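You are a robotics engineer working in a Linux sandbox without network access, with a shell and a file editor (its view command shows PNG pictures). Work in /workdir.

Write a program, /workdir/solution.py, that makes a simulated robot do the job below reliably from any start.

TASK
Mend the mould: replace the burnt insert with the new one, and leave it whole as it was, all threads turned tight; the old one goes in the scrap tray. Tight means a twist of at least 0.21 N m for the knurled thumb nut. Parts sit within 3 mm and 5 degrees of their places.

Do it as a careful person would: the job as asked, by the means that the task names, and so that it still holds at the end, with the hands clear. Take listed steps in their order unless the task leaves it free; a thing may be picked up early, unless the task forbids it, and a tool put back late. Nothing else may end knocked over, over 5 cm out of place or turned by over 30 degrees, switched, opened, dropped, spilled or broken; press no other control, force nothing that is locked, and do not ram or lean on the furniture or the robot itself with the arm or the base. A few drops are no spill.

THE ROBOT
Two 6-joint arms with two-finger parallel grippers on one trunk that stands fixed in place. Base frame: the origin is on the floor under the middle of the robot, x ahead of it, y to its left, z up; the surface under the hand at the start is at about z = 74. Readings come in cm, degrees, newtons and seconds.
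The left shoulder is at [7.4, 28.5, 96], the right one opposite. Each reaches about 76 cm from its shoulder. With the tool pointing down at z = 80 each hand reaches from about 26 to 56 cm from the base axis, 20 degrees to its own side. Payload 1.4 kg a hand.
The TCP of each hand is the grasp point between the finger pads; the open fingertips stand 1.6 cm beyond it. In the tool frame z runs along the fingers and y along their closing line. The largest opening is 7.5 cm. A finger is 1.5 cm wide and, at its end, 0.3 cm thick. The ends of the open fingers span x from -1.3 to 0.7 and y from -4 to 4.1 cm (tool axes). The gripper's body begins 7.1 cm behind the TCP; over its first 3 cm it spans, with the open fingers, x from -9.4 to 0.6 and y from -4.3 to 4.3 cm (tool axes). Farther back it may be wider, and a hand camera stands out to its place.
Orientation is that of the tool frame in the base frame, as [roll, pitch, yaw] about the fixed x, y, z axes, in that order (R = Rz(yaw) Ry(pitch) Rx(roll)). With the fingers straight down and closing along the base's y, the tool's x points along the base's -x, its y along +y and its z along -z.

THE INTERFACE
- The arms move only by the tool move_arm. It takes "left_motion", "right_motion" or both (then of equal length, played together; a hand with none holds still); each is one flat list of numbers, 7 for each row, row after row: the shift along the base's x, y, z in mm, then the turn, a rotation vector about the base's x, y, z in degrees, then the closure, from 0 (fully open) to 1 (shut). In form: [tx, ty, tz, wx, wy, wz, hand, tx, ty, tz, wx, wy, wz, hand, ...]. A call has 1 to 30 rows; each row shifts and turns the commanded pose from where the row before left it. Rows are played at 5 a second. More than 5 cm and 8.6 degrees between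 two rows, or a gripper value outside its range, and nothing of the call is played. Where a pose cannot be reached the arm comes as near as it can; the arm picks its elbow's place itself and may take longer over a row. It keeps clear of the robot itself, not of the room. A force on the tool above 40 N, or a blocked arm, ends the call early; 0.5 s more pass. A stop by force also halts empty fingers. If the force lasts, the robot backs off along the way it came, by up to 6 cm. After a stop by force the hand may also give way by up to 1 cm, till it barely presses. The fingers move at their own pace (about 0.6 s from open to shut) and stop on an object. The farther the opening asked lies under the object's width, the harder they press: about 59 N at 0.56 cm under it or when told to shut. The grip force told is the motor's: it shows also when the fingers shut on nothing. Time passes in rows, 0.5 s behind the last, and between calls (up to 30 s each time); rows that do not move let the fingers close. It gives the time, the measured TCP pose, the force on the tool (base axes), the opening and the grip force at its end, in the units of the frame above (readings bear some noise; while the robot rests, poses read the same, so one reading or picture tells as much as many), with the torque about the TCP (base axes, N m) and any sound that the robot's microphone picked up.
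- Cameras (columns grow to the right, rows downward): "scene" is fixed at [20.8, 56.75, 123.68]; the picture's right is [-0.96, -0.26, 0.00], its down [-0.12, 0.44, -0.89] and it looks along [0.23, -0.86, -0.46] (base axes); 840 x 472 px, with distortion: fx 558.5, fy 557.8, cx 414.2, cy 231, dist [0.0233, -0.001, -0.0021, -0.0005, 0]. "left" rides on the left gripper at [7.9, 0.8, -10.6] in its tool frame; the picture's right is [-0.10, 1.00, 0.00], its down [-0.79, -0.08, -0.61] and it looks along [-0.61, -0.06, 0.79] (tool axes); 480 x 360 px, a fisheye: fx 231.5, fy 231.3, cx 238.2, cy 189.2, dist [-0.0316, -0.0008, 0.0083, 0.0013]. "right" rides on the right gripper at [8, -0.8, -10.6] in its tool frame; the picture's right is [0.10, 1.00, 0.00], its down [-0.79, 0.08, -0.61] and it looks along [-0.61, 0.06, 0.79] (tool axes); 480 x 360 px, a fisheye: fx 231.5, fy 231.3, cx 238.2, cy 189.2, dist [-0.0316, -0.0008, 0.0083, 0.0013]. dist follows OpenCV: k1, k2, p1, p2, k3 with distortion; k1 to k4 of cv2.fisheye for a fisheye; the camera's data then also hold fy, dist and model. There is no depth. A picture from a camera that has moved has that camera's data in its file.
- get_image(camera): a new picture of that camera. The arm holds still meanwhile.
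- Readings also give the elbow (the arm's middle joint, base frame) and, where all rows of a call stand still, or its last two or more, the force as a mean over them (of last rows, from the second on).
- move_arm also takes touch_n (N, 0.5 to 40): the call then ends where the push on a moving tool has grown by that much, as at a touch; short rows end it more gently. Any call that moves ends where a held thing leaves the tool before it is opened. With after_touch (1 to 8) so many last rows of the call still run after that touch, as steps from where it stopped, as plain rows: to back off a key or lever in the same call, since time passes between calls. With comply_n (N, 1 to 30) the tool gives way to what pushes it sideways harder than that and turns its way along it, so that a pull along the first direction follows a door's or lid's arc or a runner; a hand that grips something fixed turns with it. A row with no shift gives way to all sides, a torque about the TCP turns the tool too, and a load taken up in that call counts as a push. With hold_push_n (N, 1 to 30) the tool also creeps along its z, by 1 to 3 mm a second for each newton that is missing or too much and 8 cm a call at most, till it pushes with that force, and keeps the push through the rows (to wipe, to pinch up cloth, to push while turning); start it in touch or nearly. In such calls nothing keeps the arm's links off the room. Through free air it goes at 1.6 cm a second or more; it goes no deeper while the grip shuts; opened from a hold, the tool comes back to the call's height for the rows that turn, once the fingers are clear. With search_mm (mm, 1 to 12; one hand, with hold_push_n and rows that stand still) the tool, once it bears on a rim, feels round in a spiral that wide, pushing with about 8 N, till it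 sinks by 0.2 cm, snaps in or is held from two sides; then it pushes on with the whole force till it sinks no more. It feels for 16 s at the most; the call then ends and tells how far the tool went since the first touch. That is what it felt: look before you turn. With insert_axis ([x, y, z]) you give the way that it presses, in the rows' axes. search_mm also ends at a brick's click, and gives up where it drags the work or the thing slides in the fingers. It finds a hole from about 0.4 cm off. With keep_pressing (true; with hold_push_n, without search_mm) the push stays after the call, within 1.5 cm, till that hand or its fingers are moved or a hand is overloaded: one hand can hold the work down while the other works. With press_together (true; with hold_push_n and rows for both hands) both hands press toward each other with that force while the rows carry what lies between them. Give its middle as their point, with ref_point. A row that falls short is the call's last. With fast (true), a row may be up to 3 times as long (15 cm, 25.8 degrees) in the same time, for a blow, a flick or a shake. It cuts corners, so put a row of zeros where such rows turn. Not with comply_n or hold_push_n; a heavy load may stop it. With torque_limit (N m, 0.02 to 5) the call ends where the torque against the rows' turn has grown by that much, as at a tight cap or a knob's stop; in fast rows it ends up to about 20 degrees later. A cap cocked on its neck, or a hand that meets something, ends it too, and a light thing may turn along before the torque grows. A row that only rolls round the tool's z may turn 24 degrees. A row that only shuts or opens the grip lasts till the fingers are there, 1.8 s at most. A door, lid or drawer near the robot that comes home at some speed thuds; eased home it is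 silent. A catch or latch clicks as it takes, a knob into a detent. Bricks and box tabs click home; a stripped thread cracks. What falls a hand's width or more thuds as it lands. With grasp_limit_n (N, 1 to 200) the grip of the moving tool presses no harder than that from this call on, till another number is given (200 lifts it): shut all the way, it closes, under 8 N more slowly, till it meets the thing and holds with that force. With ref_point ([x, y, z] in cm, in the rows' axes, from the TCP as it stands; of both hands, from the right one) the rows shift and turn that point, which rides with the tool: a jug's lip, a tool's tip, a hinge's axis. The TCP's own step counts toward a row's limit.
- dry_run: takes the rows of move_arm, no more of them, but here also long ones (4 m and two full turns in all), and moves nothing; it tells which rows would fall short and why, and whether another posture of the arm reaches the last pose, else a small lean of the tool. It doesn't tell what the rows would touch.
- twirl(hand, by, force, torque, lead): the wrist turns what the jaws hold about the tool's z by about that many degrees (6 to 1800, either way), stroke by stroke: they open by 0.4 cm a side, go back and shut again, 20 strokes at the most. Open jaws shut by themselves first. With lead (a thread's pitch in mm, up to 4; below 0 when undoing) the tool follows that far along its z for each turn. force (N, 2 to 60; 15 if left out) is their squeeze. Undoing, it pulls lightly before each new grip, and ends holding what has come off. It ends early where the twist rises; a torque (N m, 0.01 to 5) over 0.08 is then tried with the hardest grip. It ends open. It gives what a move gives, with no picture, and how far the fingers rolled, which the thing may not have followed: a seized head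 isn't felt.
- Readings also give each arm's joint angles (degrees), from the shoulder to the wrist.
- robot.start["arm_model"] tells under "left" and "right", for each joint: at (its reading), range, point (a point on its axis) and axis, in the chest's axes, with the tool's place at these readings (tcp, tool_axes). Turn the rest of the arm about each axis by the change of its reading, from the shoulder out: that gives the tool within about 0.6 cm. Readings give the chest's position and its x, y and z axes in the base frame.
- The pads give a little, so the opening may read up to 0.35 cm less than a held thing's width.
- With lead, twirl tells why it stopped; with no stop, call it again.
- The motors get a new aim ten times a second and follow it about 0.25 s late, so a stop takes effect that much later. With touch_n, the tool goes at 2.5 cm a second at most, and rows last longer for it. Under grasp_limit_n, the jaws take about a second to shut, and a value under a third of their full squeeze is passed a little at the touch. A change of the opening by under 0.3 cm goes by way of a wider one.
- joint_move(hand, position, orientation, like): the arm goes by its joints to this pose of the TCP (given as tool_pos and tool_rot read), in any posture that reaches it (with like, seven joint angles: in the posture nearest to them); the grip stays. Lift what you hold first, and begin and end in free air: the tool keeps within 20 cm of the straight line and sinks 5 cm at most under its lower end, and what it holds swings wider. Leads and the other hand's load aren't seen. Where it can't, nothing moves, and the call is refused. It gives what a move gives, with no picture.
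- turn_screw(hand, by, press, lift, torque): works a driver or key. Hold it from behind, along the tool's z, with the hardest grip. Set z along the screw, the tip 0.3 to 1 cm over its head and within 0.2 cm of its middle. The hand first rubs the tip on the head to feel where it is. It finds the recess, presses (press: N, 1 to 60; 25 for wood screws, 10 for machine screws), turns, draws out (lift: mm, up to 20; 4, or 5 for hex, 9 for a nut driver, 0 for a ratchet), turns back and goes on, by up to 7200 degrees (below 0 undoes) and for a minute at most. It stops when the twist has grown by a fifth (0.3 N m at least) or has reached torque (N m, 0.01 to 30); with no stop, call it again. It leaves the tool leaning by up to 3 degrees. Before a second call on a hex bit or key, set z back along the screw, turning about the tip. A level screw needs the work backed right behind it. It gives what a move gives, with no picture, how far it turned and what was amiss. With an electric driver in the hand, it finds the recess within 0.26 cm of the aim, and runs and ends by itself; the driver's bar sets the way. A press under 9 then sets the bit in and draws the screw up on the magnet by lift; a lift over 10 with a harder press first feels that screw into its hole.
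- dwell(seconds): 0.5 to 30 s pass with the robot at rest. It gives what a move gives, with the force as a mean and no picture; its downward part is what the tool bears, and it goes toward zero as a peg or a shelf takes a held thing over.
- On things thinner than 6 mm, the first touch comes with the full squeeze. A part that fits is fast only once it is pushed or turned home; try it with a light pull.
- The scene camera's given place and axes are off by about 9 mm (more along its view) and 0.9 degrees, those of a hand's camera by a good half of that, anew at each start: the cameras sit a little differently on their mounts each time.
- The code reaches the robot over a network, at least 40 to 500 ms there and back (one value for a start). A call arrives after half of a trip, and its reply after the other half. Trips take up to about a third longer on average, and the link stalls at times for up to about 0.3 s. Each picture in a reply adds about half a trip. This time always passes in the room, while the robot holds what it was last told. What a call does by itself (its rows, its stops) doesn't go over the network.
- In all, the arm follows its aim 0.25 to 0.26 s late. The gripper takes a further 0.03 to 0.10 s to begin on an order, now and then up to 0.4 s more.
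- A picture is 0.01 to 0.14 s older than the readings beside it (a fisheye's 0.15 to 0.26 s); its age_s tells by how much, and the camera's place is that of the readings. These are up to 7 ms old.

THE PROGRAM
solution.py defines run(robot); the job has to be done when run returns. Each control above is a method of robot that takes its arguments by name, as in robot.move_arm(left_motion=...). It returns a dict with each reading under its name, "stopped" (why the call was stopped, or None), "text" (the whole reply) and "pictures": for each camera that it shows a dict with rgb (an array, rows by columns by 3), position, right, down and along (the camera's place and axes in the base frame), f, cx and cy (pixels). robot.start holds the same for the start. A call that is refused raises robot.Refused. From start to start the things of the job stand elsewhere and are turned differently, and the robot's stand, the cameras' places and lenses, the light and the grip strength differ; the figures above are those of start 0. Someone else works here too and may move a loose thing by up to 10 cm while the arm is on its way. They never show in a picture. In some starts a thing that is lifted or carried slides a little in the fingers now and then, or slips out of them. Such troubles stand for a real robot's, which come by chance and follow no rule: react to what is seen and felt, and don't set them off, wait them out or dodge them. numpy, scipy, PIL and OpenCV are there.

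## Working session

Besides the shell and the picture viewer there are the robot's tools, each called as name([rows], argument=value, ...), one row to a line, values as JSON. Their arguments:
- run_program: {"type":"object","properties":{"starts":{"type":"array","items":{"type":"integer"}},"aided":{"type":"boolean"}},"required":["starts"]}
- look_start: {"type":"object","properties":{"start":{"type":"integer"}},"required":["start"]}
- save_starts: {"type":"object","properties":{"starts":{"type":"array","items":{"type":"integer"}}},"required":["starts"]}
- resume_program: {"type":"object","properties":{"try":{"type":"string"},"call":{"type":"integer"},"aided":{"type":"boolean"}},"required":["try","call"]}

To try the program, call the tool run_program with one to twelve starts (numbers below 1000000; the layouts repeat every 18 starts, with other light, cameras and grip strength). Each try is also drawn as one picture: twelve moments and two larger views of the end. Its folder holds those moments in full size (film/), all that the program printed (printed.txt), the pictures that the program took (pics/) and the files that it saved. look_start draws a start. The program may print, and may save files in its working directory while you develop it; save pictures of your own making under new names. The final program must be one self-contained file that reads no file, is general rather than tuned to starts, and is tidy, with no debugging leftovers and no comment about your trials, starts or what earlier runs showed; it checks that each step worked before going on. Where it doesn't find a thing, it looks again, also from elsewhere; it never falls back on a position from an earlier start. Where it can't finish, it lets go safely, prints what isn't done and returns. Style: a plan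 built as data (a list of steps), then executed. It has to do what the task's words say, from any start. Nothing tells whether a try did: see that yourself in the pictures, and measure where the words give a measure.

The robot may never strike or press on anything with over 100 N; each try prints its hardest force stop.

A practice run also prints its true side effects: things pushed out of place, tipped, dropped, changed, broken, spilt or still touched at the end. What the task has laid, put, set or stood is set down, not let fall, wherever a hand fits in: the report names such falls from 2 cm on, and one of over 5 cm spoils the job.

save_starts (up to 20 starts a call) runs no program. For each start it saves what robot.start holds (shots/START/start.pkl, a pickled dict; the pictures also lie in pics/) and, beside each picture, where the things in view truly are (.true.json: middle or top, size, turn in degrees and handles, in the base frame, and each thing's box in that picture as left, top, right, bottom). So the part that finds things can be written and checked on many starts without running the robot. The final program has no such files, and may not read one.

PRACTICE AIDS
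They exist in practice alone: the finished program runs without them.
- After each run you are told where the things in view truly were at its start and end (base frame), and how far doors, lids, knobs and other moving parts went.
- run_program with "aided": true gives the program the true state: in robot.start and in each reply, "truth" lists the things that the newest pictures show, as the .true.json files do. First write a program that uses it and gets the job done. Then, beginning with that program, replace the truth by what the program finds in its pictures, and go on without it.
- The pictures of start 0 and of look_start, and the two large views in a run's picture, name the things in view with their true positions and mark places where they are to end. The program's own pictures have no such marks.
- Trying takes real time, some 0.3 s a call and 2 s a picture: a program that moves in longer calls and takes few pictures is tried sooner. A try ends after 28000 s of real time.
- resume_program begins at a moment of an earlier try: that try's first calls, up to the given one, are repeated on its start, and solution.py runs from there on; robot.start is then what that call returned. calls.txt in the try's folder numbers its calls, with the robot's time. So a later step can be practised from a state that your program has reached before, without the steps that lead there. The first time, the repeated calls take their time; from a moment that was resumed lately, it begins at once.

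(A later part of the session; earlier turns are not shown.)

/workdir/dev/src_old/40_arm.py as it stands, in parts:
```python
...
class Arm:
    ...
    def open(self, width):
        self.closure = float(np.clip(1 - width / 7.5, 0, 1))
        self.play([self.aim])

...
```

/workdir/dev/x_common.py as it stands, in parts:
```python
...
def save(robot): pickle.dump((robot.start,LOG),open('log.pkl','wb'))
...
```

run_program(starts=[1012,1013,1014,1015,1016,1017,1018,1019,1020,1021,1022,1023])

```text
start 1012: the program ran to its end; ended at 957 s after 421 calls; force stops 0; side effects: none; picture: runs/033_start1012/film.png
truly, at the start (base frame, cm): insert middle [44.4, 0.5, 78.0], turned -90.0 degrees; insert middle [27.5, -11.8, 76.0], turned -57.0 degrees; insert middle [44.4, -14.5, 78.0], turned -90.0 degrees; insert middle [50.6, 0.5, 78.0], turned 90.0 degrees; insert middle [50.6, -7.0, 78.0], turned 90.0 degrees; insert middle [50.6, -14.5, 78.0], turned 90.0 degrees; clamp bar middle [47.5, -7.0, 80.3], turned -90.0 degrees; knurled thumb nut middle [47.5, 5.8, 80.1], turned -90.0 degrees; knurled thumb nut middle [47.5, -19.8, 80.1], turned -90.0 degrees; burnt insert middle [44.4, -7.0, 78.0], turned -90.0 degrees; mould scrap top [49.1, 24.0, 74.4], turned -128.0 degrees; black-tipped post strap middle [45.3, -60.5, 75.9], turned 0.0 degrees; pasted negative plate middle [45.3, -68.5, 81.6], turned 0.0 degrees; jaw pad middle [25.5, 18.0, 75.7], turned -87.0 degrees; pasted negative plate middle [45.3, -72.1, 81.6], turned 0.0 degrees; lock pin middle [34.0, 73.1, 75.6], turned -90.0 degrees
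truly, at the end (base frame, cm): insert middle [44.4, 0.5, 78.0], turned -90.0 degrees; insert middle [44.5, -7.0, 78.0], turned -90.0 degrees; insert middle [44.4, -14.5, 78.0], turned -90.0 degrees; insert middle [50.6, 0.5, 78.0], turned 90.0 degrees; insert middle [50.6, -7.0, 78.0], turned 90.0 degrees; insert middle [50.6, -14.5, 78.0], turned 90.0 degrees; clamp bar middle [47.5, -7.1, 80.3], turned -90.0 degrees; knurled thumb nut middle [47.5, 5.8, 80.1], turned -30.0 degrees; knurled thumb nut middle [47.5, -19.8, 80.1], turned 2.0 degrees; burnt insert middle [49.6, 23.9, 76.4], turned -119.0 degrees; mould scrap top [49.1, 24.0, 74.4], turned -128.0 degrees; jaw pad middle [25.5, 18.0, 75.7], turned -87.0 degrees; scrap tray middle [49.1, 24.0, 75.5], turned -128.0 degrees; black-tipped post strap middle [45.3, -60.5, 75.9], turned 0.0 degrees; pasted negative plate middle [45.3, -68.5, 81.6], turned 0.0 degrees; pasted negative plate middle [45.3, -72.1, 81.6], turned 0.0 degrees
The left nut is turned with 0.55 N m.
The right nut is turned with 0.65 N m.
The mould is mended.

start 1013: the program ran to its end; ended at 1072 s after 417 calls; force stops 0; side effects: none; picture: runs/033_start1013/film.png
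truly, at the start (base frame, cm): insert middle [44.4, 0.5, 78.0], turned -90.0 degrees; insert middle [34.4, -25.0, 76.0], turned 161.0 degrees; insert middle [44.4, -14.5, 78.0], turned -90.0 degrees; insert middle [50.6, 0.5, 78.0], turned 90.0 degrees; insert middle [50.6, -7.0, 78.0], turned 90.0 degrees; insert middle [50.6, -14.5, 78.0], turned 90.0 degrees; clamp bar middle [47.5, -7.0, 80.3], turned -90.0 degrees; knurled thumb nut middle [47.5, 5.8, 80.1], turned -90.0 degrees; knurled thumb nut middle [47.5, -19.8, 80.1], turned -90.0 degrees; burnt insert middle [44.4, -7.0, 78.0], turned -90.0 degrees; mould scrap top [48.4, 24.8, 74.4], turned -113.0 degrees; jaw pad middle [25.5, 18.0, 75.7], turned -87.0 degrees; scrap tray middle [48.4, 24.8, 75.5], turned -113.0 degrees; lock pin middle [34.0, 73.1, 75.6], turned -90.0 degrees; jaw pad middle [44.5, 73.5, 75.7], turned -90.0 degrees; gripper jaw middle [54.0, 73.5, 78.6], turned -90.0 degrees
truly, at the end (base frame, cm): insert middle [44.4, 0.5, 78.0], turned -90.0 degrees; insert middle [44.4, -7.0, 78.0], turned -90.0 degrees; insert middle [44.4, -14.5, 78.0], turned -90.0 degrees; insert middle [50.6, 0.5, 78.0], turned 90.0 degrees; insert middle [50.6, -7.0, 78.0], turned 90.0 degrees; insert middle [50.6, -14.5, 78.0], turned 90.0 degrees; clamp bar middle [47.5, -7.1, 80.3], turned -90.0 degrees; knurled thumb nut middle [47.5, 5.8, 80.1], turned -33.0 degrees; knurled thumb nut middle [47.5, -19.8, 80.1], turned -4.0 degrees; burnt insert middle [48.3, 24.6, 76.4], turned 166.0 degrees; mould scrap top [48.4, 24.8, 74.4], turned -113.0 degrees; jaw pad middle [25.5, 18.0, 75.7], turned -87.0 degrees; scrap tray middle [48.4, 24.8, 75.5], turned -113.0 degrees; black-tipped post strap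 middle [45.3, -60.5, 75.9], turned 0.0 degrees; pasted negative plate middle [45.3, -68.5, 81.6], turned 0.0 degrees; pasted negative plate middle [45.3, -72.1, 81.6], turned 0.0 degrees
Trying to screw the left nut tight: the left nut lies otherwise than it was seen before.
The left nut is turned with 0.51 N m.
The right nut is turned with 0.52 N m.
The mould is mended.

start 1014: the program ran to its end; ended at 893 s after 405 calls; force stops 0; side effects: none; picture: runs/033_start1014/film.png
truly, at the start (base frame, cm): insert middle [44.4, 5.5, 78.0], turned -90.0 degrees; insert middle [52.1, -25.7, 76.0], turned 160.0 degrees; insert middle [44.4, -9.5, 78.0], turned -90.0 degrees; insert middle [50.6, 5.5, 78.0], turned 90.0 degrees; insert middle [50.6, -2.0, 78.0], turned 90.0 degrees; insert middle [50.6, -9.5, 78.0], turned 90.0 degrees; clamp bar middle [47.5, -2.0, 80.3], turned -90.0 degrees; knurled thumb nut middle [47.5, 10.8, 80.1], turned -90.0 degrees; knurled thumb nut middle [47.5, -14.8, 80.1], turned -90.0 degrees; burnt insert middle [44.4, -2.0, 78.0], turned -90.0 degrees; mould scrap top [39.0, 20.3, 74.4], turned -93.0 degrees; jaw pad middle [25.5, 23.0, 75.7], turned -87.0 degrees; scrap tray middle [39.0, 20.3, 75.5], turned -93.0 degrees; pasted negative plate middle [45.3, -63.5, 81.6], turned 0.0 degrees; black-tipped post strap middle [45.3, -55.5, 75.9], turned 0.0 degrees; pasted negative plate middle [45.3, -67.1, 81.6], turned 0.0 degrees
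truly, at the end (base frame, cm): insert middle [44.4, 5.5, 78.0], turned -90.0 degrees; insert middle [44.5, -2.0, 78.0], turned -90.0 degrees; insert middle [44.4, -9.5, 78.0], turned -90.0 degrees; insert middle [50.6, 5.5, 78.0], turned 90.0 degrees; insert middle [50.6, -2.0, 78.0], turned 90.0 degrees; insert middle [50.6, -9.5, 78.0], turned 90.0 degrees; clamp bar middle [47.5, -2.0, 80.3], turned -90.0 degrees; knurled thumb nut middle [47.5, 10.8, 80.1], turned -33.0 degrees; knurled thumb nut middle [47.5, -14.8, 80.1], turned 1.0 degrees; burnt insert middle [38.6, 20.3, 76.4], turned -113.0 degrees; mould scrap top [39.0, 20.3, 74.4], turned -93.0 degrees; jaw pad middle [25.5, 23.0, 75.7], turned -87.0 degrees; scrap tray middle [39.0, 20.3, 75.5], turned -93.0 degrees; black-tipped post strap middle [45.3, -55.5, 75.9], turned 0.0 degrees; pasted negative plate middle [45.3, -63.5, 81.6], turned 0.0 degrees; pasted negative plate middle [45.3, -67.1, 81.6], turned 0.0 degrees
Trying to fit the new insert: the new insert lies otherwise than it was seen before.
The left nut is turned with 0.53 N m.
The right nut is turned with 0.58 N m.
The mould is mended.

start 1015: the program ran to its end; ended at 1131 s after 462 calls; force stops 0; side effects: none; picture: runs/033_start1015/film.png
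truly, at the start (base frame, cm): insert middle [44.4, 5.5, 78.0], turned -90.0 degrees; insert middle [32.6, 7.8, 76.0], turned 75.0 degrees; insert middle [44.4, -9.5, 78.0], turned -90.0 degrees; insert middle [50.6, 5.5, 78.0], turned 90.0 degrees; insert middle [50.6, -2.0, 78.0], turned 90.0 degrees; insert middle [50.6, -9.5, 78.0], turned 90.0 degrees; clamp bar middle [47.5, -2.0, 80.3], turned -90.0 degrees; knurled thumb nut middle [47.5, 10.8, 80.1], turned -90.0 degrees; knurled thumb nut middle [47.5, -14.8, 80.1], turned -90.0 degrees; burnt insert middle [44.4, -2.0, 78.0], turned -90.0 degrees; mould scrap top [39.4, 27.9, 74.4], turned -117.0 degrees; jaw pad middle [25.5, 23.0, 75.7], turned -87.0 degrees; scrap tray middle [39.4, 27.9, 75.5], turned -117.0 degrees
truly, at the end (base frame, cm): insert middle [44.4, 5.5, 78.0], turned -90.0 degrees; insert middle [44.4, -2.1, 78.0], turned -90.0 degrees; insert middle [44.4, -9.5, 78.0], turned -90.0 degrees; insert middle [50.6, 5.5, 78.0], turned 90.0 degrees; insert middle [50.6, -2.0, 78.0], turned 90.0 degrees; insert middle [50.6, -9.5, 78.0], turned 90.0 degrees; clamp bar middle [47.5, -1.9, 80.3], turned -90.0 degrees; knurled thumb nut middle [47.5, 10.8, 80.1], turned -25.0 degrees; knurled thumb nut middle [47.5, -14.8, 80.1], turned 102.0 degrees; burnt insert middle [39.0, 27.8, 76.4], turned -177.0 degrees; mould scrap top [39.4, 27.9, 74.4], turned -117.0 degrees; jaw pad middle [25.5, 23.0, 75.7], turned -87.0 degrees; scrap tray middle [39.4, 27.9, 75.5], turned -117.0 degrees; black-tipped post strap middle [45.3, -55.5, 75.9], turned 0.0 degrees; pasted negative plate middle [45.3, -63.5, 81.6], turned 0.0 degrees; pasted negative plate middle [45.3, -67.1, 81.6], turned 0.0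 degrees
Trying to screw the left nut tight: the left arm stopped in row 14 (left hand): the held thing left the tool; the commanded pose is now the measured one.
The left nut is turned with 0.51 N m.
Trying to screw the right nut tight: the right nut has slid in the fingers.
The right nut is turned with 0.50 N m.
The mould is mended.

start 1016: the program ran to its end; ended at 1018 s after 449 calls; force stops 0; side effects: none; picture: runs/033_start1016/film.png
truly, at the start (base frame, cm): insert middle [44.4, -4.5, 78.0], turned -90.0 degrees; insert middle [42.1, -34.0, 76.0], turned 64.0 degrees; insert middle [44.4, -19.5, 78.0], turned -90.0 degrees; insert middle [50.6, -4.5, 78.0], turned 90.0 degrees; insert middle [50.6, -12.0, 78.0], turned 90.0 degrees; insert middle [50.6, -19.5, 78.0], turned 90.0 degrees; clamp bar middle [47.5, -12.0, 80.3], turned -90.0 degrees; knurled thumb nut middle [47.5, 0.8, 80.1], turned -90.0 degrees; knurled thumb nut middle [47.5, -24.8, 80.1], turned -90.0 degrees; burnt insert middle [44.4, -12.0, 78.0], turned -90.0 degrees; mould scrap top [57.2, 14.5, 74.4], turned -80.0 degrees; jaw pad middle [25.5, 13.0, 75.7], turned -87.0 degrees; scrap tray middle [57.2, 14.5, 75.5], turned -80.0 degrees; leaflet middle [67.8, -18.0, 87.3], turned -95.0 degrees
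truly, at the end (base frame, cm): insert middle [44.4, -4.5, 78.0], turned -90.0 degrees; insert middle [44.4, -12.0, 78.0], turned -90.0 degrees; insert middle [44.4, -19.5, 78.0], turned -90.0 degrees; insert middle [50.6, -4.5, 78.0], turned 90.0 degrees; insert middle [50.6, -12.0, 78.0], turned 90.0 degrees; insert middle [50.6, -19.5, 78.0], turned 90.0 degrees; clamp bar middle [47.4, -12.0, 80.3], turned -90.0 degrees; knurled thumb nut middle [47.5, 0.8, 80.1], turned -91.0 degrees; knurled thumb nut middle [47.5, -24.8, 80.1], turned -16.0 degrees; burnt insert middle [57.0, 14.3, 76.4], turned -97.0 degrees; mould scrap top [57.2, 14.5, 74.4], turned -80.0 degrees; jaw pad middle [25.5, 13.0, 75.7], turned -87.0 degrees; scrap tray middle [57.2, 14.5, 75.5], turned -80.0 degrees; black-tipped post strap middle [45.3, -65.5, 75.9], turned 0.0 degrees; gripper jaw middle [54.0, 68.5, 78.6], turned -90.0 degrees
The left nut is turned with 0.57 N m.
The right nut is turned with 0.47 N m.
The mould is mended.

start 1017: the program ran to its end; ended at 1082 s after 421 calls; force stops 0; side effects: none; picture: runs/033_start1017/film.png
truly, at the start (base frame, cm): insert middle [44.4, -9.5, 78.0], turned -90.0 degrees; insert middle [29.1, -36.0, 76.0], turned 31.0 degrees; insert middle [44.4, -24.5, 78.0], turned -90.0 degrees; insert middle [50.6, -9.5, 78.0], turned 90.0 degrees; insert middle [50.6, -17.0, 78.0], turned 90.0 degrees; insert middle [50.6, -24.5, 78.0], turned 90.0 degrees; clamp bar middle [47.5, -17.0, 80.3], turned -90.0 degrees; knurled thumb nut middle [47.5, -4.2, 80.1], turned -90.0 degrees; knurled thumb nut middle [47.5, -29.8, 80.1], turned -90.0 degrees; burnt insert middle [44.4, -17.0, 78.0], turned -90.0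 degrees; mould scrap top [50.4, 15.1, 74.4], turned -65.0 degrees; jaw pad middle [25.5, 8.0, 75.7], turned -87.0 degrees; scrap tray middle [50.4, 15.1, 75.5], turned -65.0 degrees
truly, at the end (base frame, cm): insert middle [44.4, -9.5, 78.0], turned -90.0 degrees; insert middle [44.4, -17.1, 78.0], turned -90.0 degrees; insert middle [44.4, -24.5, 78.0], turned -90.0 degrees; insert middle [50.6, -9.5, 78.0], turned 90.0 degrees; insert middle [50.6, -17.0, 78.0], turned 90.0 degrees; insert middle [50.6, -24.5, 78.0], turned 90.0 degrees; clamp bar middle [47.5, -17.0, 80.3], turned -90.0 degrees; knurled thumb nut middle [47.5, -4.2, 80.1], turned 38.0 degrees; knurled thumb nut middle [47.5, -29.8, 80.1], turned -7.0 degrees; burnt insert middle [50.4, 14.9, 76.4], turned 160.0 degrees; mould scrap top [50.4, 15.1, 74.4], turned -64.0 degrees; jaw pad middle [25.5, 8.0, 75.7], turned -87.0 degrees; jaw pad middle [44.5, 63.5, 75.7], turned -90.0 degrees; scrap tray middle [50.4, 15.1, 75.5], turned -64.0 degrees; gripper jaw middle [54.0, 63.5, 78.6], turned -90.0 degrees
The left nut is turned with 0.59 N m.
The right nut is turned with 0.49 N m.
The mould is mended.

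start 1018: the program ran to its end; ended at 1171 s after 467 calls; force stops 0; side effects: none; picture: runs/033_start1018/film.png
truly, at the start (base frame, cm): insert middle [49.4, -9.5, 78.0], turned -90.0 degrees; insert middle [53.1, -48.5, 76.0], turned 101.0 degrees; insert middle [49.4, -24.5, 78.0], turned -90.0 degrees; insert middle [55.6, -9.5, 78.0], turned 90.0 degrees; insert middle [55.6, -17.0, 78.0], turned 90.0 degrees; insert middle [55.6, -24.5, 78.0], turned 90.0 degrees; clamp bar middle [52.5, -17.0, 80.3], turned -90.0 degrees; knurled thumb nut middle [52.5, -4.2, 80.1], turned -90.0 degrees; knurled thumb nut middle [52.5, -29.8, 80.1], turned -90.0 degrees; burnt insert middle [49.4, -17.0, 78.0], turned -90.0 degrees; mould scrap top [46.6, 8.2, 74.4], turned -106.0 degrees; jaw pad middle [30.5, 8.0, 75.7], turned -87.0 degrees; scrap tray middle [46.6, 8.2, 75.5], turned -106.0 degrees
truly, at the end (base frame, cm): insert middle [49.4, -9.5, 78.0], turned -90.0 degrees; insert middle [49.4, -17.0, 78.0], turned -90.0 degrees; insert middle [49.4, -24.5, 78.0], turned -90.0 degrees; insert middle [55.6, -9.5, 78.0], turned 90.0 degrees; insert middle [55.6, -17.0, 78.0], turned 90.0 degrees; insert middle [55.6, -24.5, 78.0], turned 90.0 degrees; clamp bar middle [52.5, -17.1, 80.3], turned -90.0 degrees; knurled thumb nut middle [52.5, -4.2, 80.1], turned -28.0 degrees; knurled thumb nut middle [52.5, -29.8, 80.1], turned -17.0 degrees; burnt insert middle [46.6, 7.6, 76.4], turned -47.0 degrees; mould scrap top [46.6, 8.2, 74.4], turned -106.0 degrees; jaw pad middle [30.5, 8.0, 75.7], turned -87.0 degrees; lock pin middle [39.0, 63.1, 75.6], turned -90.0 degrees; scrap tray middle [46.6, 8.2, 75.5], turned -106.0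 degrees; jaw pad middle [49.5, 63.5, 75.7], turned -90.0 degrees
Trying to put the clamp bar back: the clamp bar lies otherwise than it was seen before.
The left nut is turned with 0.54 N m.
The right nut is turned with 0.46 N m.
The mould is mended.

start 1019: the program ran to its end; ended at 1015 s after 434 calls; force stops 0; side effects: none; picture: runs/033_start1019/film.png
truly, at the start (base frame, cm): insert middle [44.4, -4.5, 78.0], turned -90.0 degrees; insert middle [28.1, -24.0, 76.0], turned 139.0 degrees; insert middle [44.4, -19.5, 78.0], turned -90.0 degrees; insert middle [50.6, -4.5, 78.0], turned 90.0 degrees; insert middle [50.6, -12.0, 78.0], turned 90.0 degrees; insert middle [50.6, -19.5, 78.0], turned 90.0 degrees; clamp bar middle [47.5, -12.0, 80.3], turned -90.0 degrees; knurled thumb nut middle [47.5, 0.8, 80.1], turned -90.0 degrees; knurled thumb nut middle [47.5, -24.8, 80.1], turned -90.0 degrees; burnt insert middle [44.4, -12.0, 78.0], turned -90.0 degrees; mould scrap top [51.4, 12.0, 74.4], turned 117.0 degrees; jaw pad middle [25.5, 13.0, 75.7], turned -87.0 degrees; scrap tray middle [51.4, 12.0, 75.5], turned 117.0 degrees
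truly, at the end (base frame, cm): insert middle [44.4, -4.5, 78.0], turned -90.0 degrees; insert middle [44.5, -12.0, 78.0], turned -91.0 degrees; insert middle [44.4, -19.5, 78.0], turned -90.0 degrees; insert middle [50.6, -4.5, 78.0], turned 90.0 degrees; insert middle [50.6, -12.0, 78.0], turned 90.0 degrees; insert middle [50.6, -19.5, 78.0], turned 90.0 degrees; clamp bar middle [47.5, -12.1, 80.3], turned -90.0 degrees; knurled thumb nut middle [47.5, 0.8, 80.1], turned -37.0 degrees; knurled thumb nut middle [47.5, -24.8, 80.1], turned -17.0 degrees; burnt insert middle [51.3, 11.0, 76.4], turned -51.0 degrees; mould scrap top [51.4, 12.0, 74.4], turned 117.0 degrees; jaw pad middle [25.5, 13.0, 75.7], turned -87.0 degrees; scrap tray middle [51.4, 12.0, 75.5], turned 117.0 degrees; black-tipped post strap middle [45.3, -65.5, 75.9], turned 0.0 degrees
The left nut is turned with 0.46 N m.
The right nut is turned with 0.47 N m.
The mould is mended.

start 1020: the program ran to its end; ended at 958 s after 443 calls; force stops 0; side effects: none; picture: runs/033_start1020/film.png
truly, at the start (base frame, cm): insert middle [44.4, -4.5, 78.0], turned -90.0 degrees; insert middle [43.0, -32.7, 76.0], turned -2.0 degrees; insert middle [44.4, -19.5, 78.0], turned -90.0 degrees; insert middle [50.6, -4.5, 78.0], turned 90.0 degrees; insert middle [50.6, -12.0, 78.0], turned 90.0 degrees; insert middle [50.6, -19.5, 78.0], turned 90.0 degrees; clamp bar middle [47.5, -12.0, 80.3], turned -90.0 degrees; knurled thumb nut middle [47.5, 0.8, 80.1], turned -90.0 degrees; knurled thumb nut middle [47.5, -24.8, 80.1], turned -90.0 degrees; burnt insert middle [44.4, -12.0, 78.0], turned -90.0 degrees; mould scrap top [42.4, 12.2, 74.4], turned -80.0 degrees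; jaw pad middle [25.5, 13.0, 75.7], turned -87.0 degrees; scrap tray middle [42.4, 12.2, 75.5], turned -80.0 degrees
truly, at the end (base frame, cm): insert middle [44.4, -4.5, 78.0], turned -90.0 degrees; insert middle [44.4, -12.0, 78.0], turned -90.0 degrees; insert middle [44.4, -19.5, 78.0], turned -90.0 degrees; insert middle [50.6, -4.5, 78.0], turned 90.0 degrees; insert middle [50.6, -12.0, 78.0], turned 90.0 degrees; insert middle [50.6, -19.5, 78.0], turned 90.0 degrees; clamp bar middle [47.5, -12.0, 80.3], turned -90.0 degrees; knurled thumb nut middle [47.5, 0.8, 80.1], turned -105.0 degrees; knurled thumb nut middle [47.5, -24.8, 80.1], turned -20.0 degrees; burnt insert middle [42.7, 12.5, 76.4], turned -41.0 degrees; mould scrap top [42.4, 12.2, 74.4], turned -80.0 degrees; jaw pad middle [25.5, 13.0, 75.7], turned -87.0 degrees; scrap tray middle [42.4, 12.2, 75.5], turned -80.0 degrees; black-tipped post strap middle [45.3, -65.5, 75.9], turned 0.0 degrees; jaw pad middle [44.5, 68.5, 75.7], turned -90.0 degrees; pasted negative plate middle [45.3, -73.5, 81.6], turned 0.0 degrees
Trying to screw the left nut tight: the left arm stopped in row 9 (left hand): the held thing left the tool; the commanded pose is now the measured one.
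The left nut is turned with 0.55 N m.
The right nut is turned with 0.70 N m.
The mould is mended.

start 1021: the program ran to its end; ended at 1119 s after 406 calls; force stops 0; side effects: none; picture: runs/033_start1021/film.png
truly, at the start (base frame, cm): insert middle [44.4, 5.5, 78.0], turned -90.0 degrees; insert middle [33.0, -1.9, 76.0], turned 51.0 degrees; insert middle [44.4, -9.5, 78.0], turned -90.0 degrees; insert middle [50.6, 5.5, 78.0], turned 90.0 degrees; insert middle [50.6, -2.0, 78.0], turned 90.0 degrees; insert middle [50.6, -9.5, 78.0], turned 90.0 degrees; clamp bar middle [47.5, -2.0, 80.3], turned -90.0 degrees; knurled thumb nut middle [47.5, 10.8, 80.1], turned -90.0 degrees; knurled thumb nut middle [47.5, -14.8, 80.1], turned -90.0 degrees; burnt insert middle [44.4, -2.0, 78.0], turned -90.0 degrees; mould scrap top [40.1, 27.0, 74.4], turned -111.0 degrees; jaw pad middle [25.5, 23.0, 75.7], turned -87.0 degrees; scrap tray middle [40.1, 27.0, 75.5], turned -111.0 degrees
truly, at the end (base frame, cm): insert middle [44.4, 5.5, 78.0], turned -90.0 degrees; insert middle [44.3, -2.0, 78.0], turned -90.0 degrees; insert middle [44.4, -9.5, 78.0], turned -90.0 degrees; insert middle [50.6, 5.5, 78.0], turned 90.0 degrees; insert middle [50.6, -2.0, 78.0], turned 90.0 degrees; insert middle [50.6, -9.5, 78.0], turned 90.0 degrees; clamp bar middle [47.4, -2.1, 80.3], turned -90.0 degrees; knurled thumb nut middle [47.5, 10.8, 80.1], turned -32.0 degrees; knurled thumb nut middle [47.5, -14.8, 80.1], turned -5.0 degrees; burnt insert middle [40.3, 27.2, 76.4], turned -14.0 degrees; mould scrap top [40.1, 27.0, 74.4], turned -111.0 degrees; jaw pad middle [25.5, 23.0, 75.7], turned -87.0 degrees; scrap tray middle [40.1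, 27.0, 75.5], turned -111.0 degrees; black-tipped post strap middle [45.3, -55.5, 75.9], turned 0.0 degrees; pasted negative plate middle [45.3, -63.5, 81.6], turned 0.0 degrees; pasted negative plate middle [45.3, -67.1, 81.6], turned 0.0 degrees
The left nut is turned with 0.48 N m.
The right nut is turned with 0.56 N m.
The mould is mended.

start 1022: the program ran to its end; ended at 1010 s after 450 calls; force stops 0; side effects: none; picture: runs/033_start1022/film.png
truly, at the start (base frame, cm): insert middle [44.4, 0.5, 78.0], turned -90.0 degrees; insert middle [39.6, -25.5, 76.0], turned -127.0 degrees; insert middle [44.4, -14.5, 78.0], turned -90.0 degrees; insert middle [50.6, 0.5, 78.0], turned 90.0 degrees; insert middle [50.6, -7.0, 78.0], turned 90.0 degrees; insert middle [50.6, -14.5, 78.0], turned 90.0 degrees; clamp bar middle [47.5, -7.0, 80.3], turned -90.0 degrees; knurled thumb nut middle [47.5, 5.8, 80.1], turned -90.0 degrees; knurled thumb nut middle [47.5, -19.8, 80.1], turned -90.0 degrees; burnt insert middle [44.4, -7.0, 78.0], turned -90.0 degrees; mould scrap top [47.4, 22.1, 74.4], turned -104.0 degrees; jaw pad middle [25.5, 18.0, 75.7], turned -87.0 degrees; pasted negative plate middle [45.3, -68.5, 81.6], turned 0.0 degrees; black-tipped post strap middle [45.3, -60.5, 75.9], turned 0.0 degrees; scrap tray middle [47.4, 22.1, 75.5], turned -104.0 degrees; pasted negative plate middle [45.3, -72.1, 81.6], turned 0.0 degrees
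truly, at the end (base frame, cm): insert middle [44.4, 0.5, 78.0], turned -90.0 degrees; insert middle [44.5, -7.0, 78.0], turned -90.0 degrees; insert middle [44.4, -14.5, 78.0], turned -90.0 degrees; insert middle [50.6, 0.5, 78.0], turned 90.0 degrees; insert middle [50.6, -7.0, 78.0], turned 90.0 degrees; insert middle [50.6, -14.5, 78.0], turned 90.0 degrees; clamp bar middle [47.5, -7.0, 80.3], turned -90.0 degrees; knurled thumb nut middle [47.5, 5.8, 80.1], turned -31.0 degrees; knurled thumb nut middle [47.5, -19.8, 80.1], turned -17.0 degrees; burnt insert middle [47.4, 22.3, 76.7], turned 4.0 degrees; mould scrap top [47.4, 22.1, 74.4], turned -104.0 degrees; jaw pad middle [25.5, 18.0, 75.7], turned -87.0 degrees; scrap tray middle [47.4, 22.1, 75.5], turned -104.0 degrees; black-tipped post strap middle [45.3, -60.5, 75.9], turned 0.0 degrees; pasted negative plate middle [45.3, -68.5, 81.6], turned 0.0 degrees; pasted negative plate middle [45.3, -72.1, 81.6], turned 0.0 degrees
Trying to put the burnt insert in the scrap tray: the burnt insert slipped out of the fingers.
Trying to put the burnt insert in the scrap tray: the left arm stopped in row 1 (left hand): the held thing left the tool; the commanded pose is now the measured one.
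Trying to screw the left nut tight: the left arm stopped in row 14 (left hand): the held thing left the tool; the commanded pose is now the measured one.
The left nut is turned with 0.53 N m.
The right nut is turned with 0.51 N m.
The mould is mended.

start 1023: the program ran to its end; ended at 1016 s after 427 calls; force stops 0; side effects: none; picture: runs/033_start1023/film.png
truly, at the start (base frame, cm): insert middle [44.4, -4.5, 78.0], turned -90.0 degrees; insert middle [61.0, -17.7, 76.0], turned -48.0 degrees; insert middle [44.4, -19.5, 78.0], turned -90.0 degrees; insert middle [50.6, -4.5, 78.0], turned 90.0 degrees; insert middle [50.6, -12.0, 78.0], turned 90.0 degrees; insert middle [50.6, -19.5, 78.0], turned 90.0 degrees; clamp bar middle [47.5, -12.0, 80.3], turned -90.0 degrees; knurled thumb nut middle [47.5, 0.8, 80.1], turned -90.0 degrees; knurled thumb nut middle [47.5, -24.8, 80.1], turned -90.0 degrees; burnt insert middle [44.4, -12.0, 78.0], turned -90.0 degrees; mould scrap top [49.4, 16.8, 74.4], turned -65.0 degrees; jaw pad middle [25.5, 13.0, 75.7], turned -87.0 degrees; scrap tray middle [49.4, 16.8, 75.5], turned -65.0 degrees
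truly, at the end (base frame, cm): insert middle [44.4, -4.5, 78.0], turned -90.0 degrees; insert middle [44.4, -12.0, 78.0], turned -90.0 degrees; insert middle [44.4, -19.5, 78.0], turned -90.0 degrees; insert middle [50.6, -4.5, 78.0], turned 90.0 degrees; insert middle [50.6, -12.0, 78.0], turned 90.0 degrees; insert middle [50.6, -19.5, 78.0], turned 90.0 degrees; clamp bar middle [47.4, -12.1, 80.3], turned -90.0 degrees; knurled thumb nut middle [47.5, 0.8, 80.1], turned -33.0 degrees; knurled thumb nut middle [47.5, -24.8, 80.1], turned -8.0 degrees; burnt insert middle [49.7, 16.6, 76.4], turned -24.0 degrees; mould scrap top [49.4, 16.8, 74.4], turned -65.0 degrees; jaw pad middle [25.5, 13.0, 75.7], turned -87.0 degrees; scrap tray middle [49.4, 16.8, 75.5], turned -65.0 degrees; lock pin middle [34.0, 68.1, 75.6], turned -90.0 degrees; black-tipped post strap middle [45.3, -65.5, 75.9], turned 0.0 degrees; jaw pad middle [44.5, 68.5, 75.7], turned -90.0 degrees
The left nut is turned with 0.48 N m.
The right nut is turned with 0.52 N m.
The mould is mended.
```

```bash
cd /workdir; md5sum solution.py dev/solution_033.py; ls runs/033_start1022 runs/033_start1022/film | head -40; for s in 1015 1020 1022; do echo == $s; cat runs/033_start$s/printed.txt; done; head -5 runs/033_start1022/calls.txt | cut -c1-250; grep -an "left the tool" runs/033_start10*/calls.txt | cut -c1-250 | head
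```

```text
1226a737b0e08588622ea374c27818fa  solution.py
1226a737b0e08588622ea374c27818fa  dev/solution_033.py
runs/033_start1022:
calls.txt
film
film.png
pics
printed.txt
solution.py

runs/033_start1022/film:
00_0s.png
01_39s.png
02_74s.png
03_102s.png
04_160s.png
05_228s.png
06_325s.png
07_458s.png
08_632s.png
09_745s.png
10_873s.png
11_1010s.png
== 1015
Trying to screw the left nut tight: the left arm stopped in row 14 (left hand): the held thing left the tool; the commanded pose is now the measured one.
The left nut is turned with 0.51 N m.
Trying to screw the right nut tight: the right nut has slid in the fingers.
The right nut is turned with 0.50 N m.
The mould is mended.
== 1020
Trying to screw the left nut tight: the left arm stopped in row 9 (left hand): the held thing left the tool; the commanded pose is now the measured one.
The left nut is turned with 0.55 N m.
The right nut is turned with 0.70 N m.
The mould is mended.
== 1022
Trying to put the burnt insert in the scrap tray: the burnt insert slipped out of the fingers.
Trying to put the burnt insert in the scrap tray: the left arm stopped in row 1 (left hand): the held thing left the tool; the commanded pose is now the measured one.
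Trying to screw the left nut tight: the left arm stopped in row 14 (left hand): the held thing left the tool; the commanded pose is now the measured one.
The left nut is turned with 0.53 N m.
The right nut is turned with 0.51 N m.
The mould is mended.
1 3.0 s move_arm
2 5.0 s move_arm
3 6.3 s move_arm
4 7.3 s move_arm
5 7.4 s get_image
```

View /workdir/runs/033_start1022/film.png

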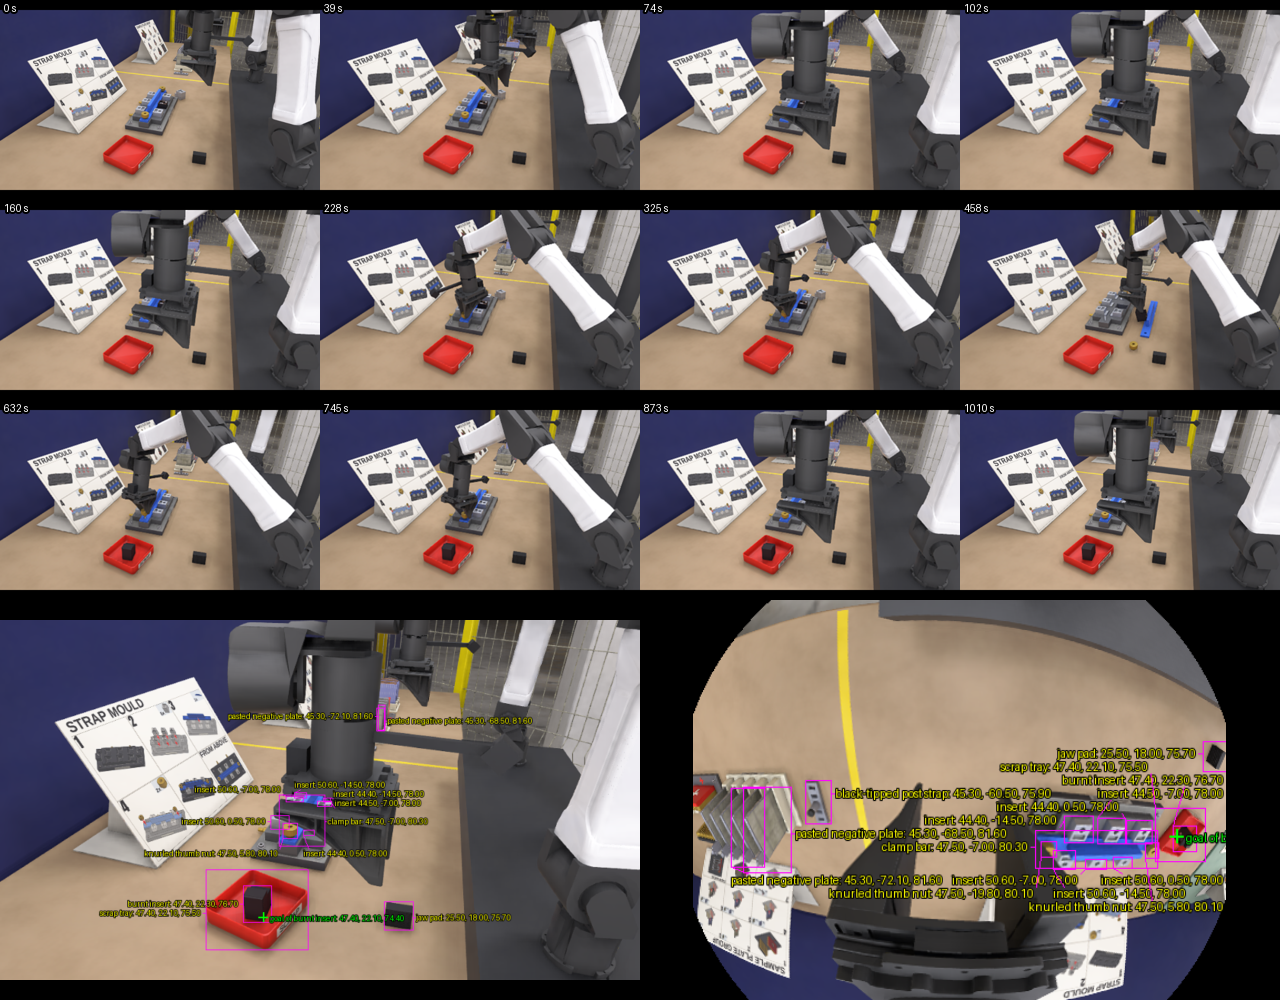

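```bash
cd /workdir/runs; for s in 1015 1020 1022; do echo == $s; grep -a -B3 -A8 dwell 033_start$s/calls.txt | tr '\n' ';' | cut -c1-1500; echo; ls 033_start$s/pics | wc -l; done; ls 033_start1020/pics | head -8; cat 033_start1020/pics/$(ls 033_start1020/pics | grep json | sed -n 10p) | head -c 700
```

```text
== 1015
316 763.3 s move_arm;317 765.1 s move_arm;318 768.5 s move_arm;319 770.3 s dwell;320 772.2 s move_arm;321 775.2 s move_arm;322 776.6 s move_arm;323 779.0 s move_arm;324 779.2 s get_image;325 783.9 s move_arm;326 784.1 s get_image;327 788.7 s move_arm;

216
== 1020
326 696.5 s move_arm;327 697.4 s move_arm;328 699.8 s move_arm;329 701.3 s dwell;330 703.1 s move_arm;331 705.9 s move_arm;332 707.0 s move_arm;333 710.0 s move_arm;334 710.1 s get_image;335 713.4 s move_arm;336 713.5 s get_image;337 716.9 s move_arm;

196
== 1022
191 423.0 s get_image;192 425.0 s move_arm;193 425.8 s move_arm;194 427.3 s dwell;195 429.1 s move_arm;196 431.9 s move_arm;197 433.1 s move_arm;198 435.7 s move_arm;199 435.8 s get_image;200 440.6 s move_arm;201 440.6 s get_image;202 450.5 s move_arm;--;338 754.9 s move_arm;339 756.1 s move_arm;340 759.5 s move_arm;341 761.0 s dwell;342 762.8 s move_arm;343 765.5 s move_arm;344 766.8 s move_arm;345 768.8 s move_arm;346 768.8 s get_image;347 772.6 s move_arm;348 772.6 s get_image;349 776.4 s move_arm;

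212
000_left.json
000_left.png
000_right.json
000_right.png
000_scene.json
000_scene.png
006_right.json
006_right.png
{"position": [22.04, -30.96, 107.47], "right": [-0.1013, 0.9949, -0.0006], "down": [0.8791, 0.0899, 0.4681], "along": [0.4657, 0.0469, -0.8837], "f": 231.5, "cx": 238.2, "cy": 189.2, "fy": 231.3, "dist": [-0.0316, -0.0008, 0.0083, 0.0013], "model": "fisheye", "age_s": 0.22}
```

```bash
cd /workdir/runs; for x in "1015 305" "1020 312" "1022 326"; do set -- $x; echo == $1; sed -n "$2,$(( $2 + 30 ))p" 033_start$1/calls.txt | tr '\n' ';'; echo; done; python3 - <<'E'
from PIL import Image,ImageDraw
import glob,re
rows=[('1015',319),('1020',329),('1022',341),('1022',188)]
W,H=320,240
S=Image.new('RGB',(W*5,H*len(rows)))
for r,(s,c) in enumerate(rows):
    fs=sorted(glob.glob(f'/workdir/runs/033_start{s}/pics/*.png'),key=lambda f:int(f.split('/')[-1].split('_')[0]))
    n=lambda f:int(f.split('/')[-1].split('_')[0])
    pick=[f for f in fs if n(f)<c][-2:]+[f for f in fs if n(f)>=c][:3]
    for k,f in enumerate(pick):
        im=Image.open(f).convert('RGB').resize((W,H)); ImageDraw.Draw(im).text((4,4),s+' '+f.split('/')[-1],fill='yellow'); S.paste(im,(k*W,r*H))
S.save('/tmp/s.png')
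E
```

```text
== 1015
305 723.8 s move_arm;306 727.5 s move_arm;307 732.6 s move_arm;308 734.0 s move_arm;309 737.7 s move_arm;310 742.8 s move_arm;311 744.4 s move_arm;312 748.2 s move_arm;313 753.3 s move_arm;314 754.6 s move_arm;315 758.4 s move_arm;316 763.3 s move_arm;317 765.1 s move_arm;318 768.5 s move_arm;319 770.3 s dwell;320 772.2 s move_arm;321 775.2 s move_arm;322 776.6 s move_arm;323 779.0 s move_arm;324 779.2 s get_image;325 783.9 s move_arm;326 784.1 s get_image;327 788.7 s move_arm;328 789.0 s get_image;329 792.9 s move_arm;330 794.3 s move_arm;331 794.5 s get_image;332 798.3 s move_arm;333 798.5 s get_image;334 803.5 s move_arm;335 805.1 s move_arm;
== 1020
312 654.4 s move_arm;313 657.3 s move_arm;314 661.7 s move_arm;315 662.7 s move_arm;316 665.6 s move_arm;317 670.0 s move_arm;318 671.3 s move_arm;319 674.3 s move_arm;320 678.7 s move_arm;321 680.3 s move_arm;322 683.3 s move_arm;323 687.5 s move_arm;324 689.1 s move_arm;325 692.1 s move_arm;326 696.5 s move_arm;327 697.4 s move_arm;328 699.8 s move_arm;329 701.3 s dwell;330 703.1 s move_arm;331 705.9 s move_arm;332 707.0 s move_arm;333 710.0 s move_arm;334 710.1 s get_image;335 713.4 s move_arm;336 713.5 s get_image;337 716.9 s move_arm;338 716.9 s get_image;339 718.0 s move_arm;340 719.2 s move_arm;341 719.3 s get_image;342 722.2 s move_arm;
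== 1022
326 715.9 s move_arm;327 717.0 s move_arm;328 720.6 s move_arm;329 725.4 s move_arm;330 726.6 s move_arm;331 730.2 s move_arm;332 735.0 s move_arm;333 736.2 s move_arm;334 739.7 s move_arm;335 744.7 s move_arm;336 746.4 s move_arm;337 750.0 s move_arm;338 754.9 s move_arm;339 756.1 s move_arm;340 759.5 s move_arm;341 761.0 s dwell;342 762.8 s move_arm;343 765.5 s move_arm;344 766.8 s move_arm;345 768.8 s move_arm;346 768.8 s get_image;347 772.6 s move_arm;348 772.6 s get_image;349 776.4 s move_arm;350 776.4 s get_image;351 777.5 s move_arm;352 778.7 s move_arm;353 778.7 s get_image;354 781.7 s move_arm;355 781.7 s get_image;356 786.1 s move_arm;
```

View /tmp/s.png

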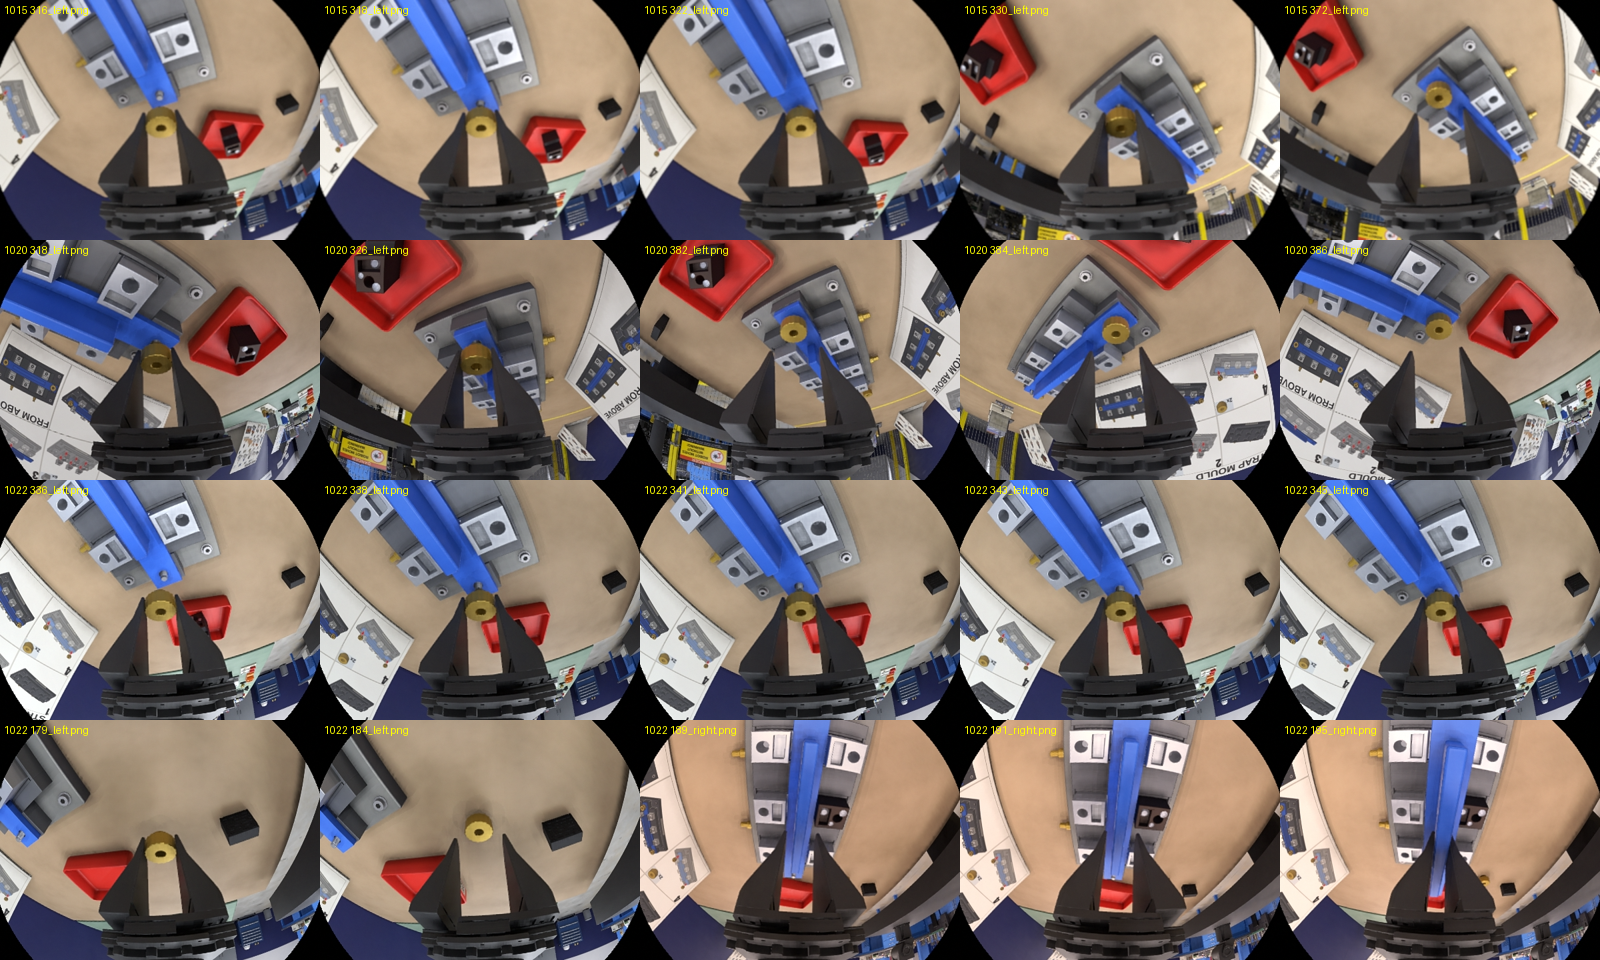

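```bash
cd /workdir/runs; python3 - <<'E'
from PIL import Image,ImageDraw
import glob
s='1022'
n=lambda f:int(f.split('/')[-1].split('_')[0])
fs=[f for f in sorted(glob.glob(f'033_start{s}/pics/*.png'),key=n) if n(f)>0]
cs=[int(l.split()[0]) for l in open(f'033_start{s}/calls.txt') if 'get_image' in l]
print(len(fs),len(cs))
P=list(zip(cs,fs))
pick=[p for p in P if p[0]<194][-12:]+[p for p in P if p[0]>=194][:4]+[p for p in P if p[0]<341][-1:]+[p for p in P if p[0]>=341][:3]
W,H=320,240
S=Image.new('RGB',(W*5,H*4))
for k,(c,f) in enumerate(pick):
    im=Image.open(f).convert('RGB').resize((W,H)); ImageDraw.Draw(im).text((4,4),f'call {c} '+f.split('/')[-1],fill='yellow'); S.paste(im,(k%5*W,k//5*H))
S.save('/tmp/s.png')
E
```

```text
103 103
```

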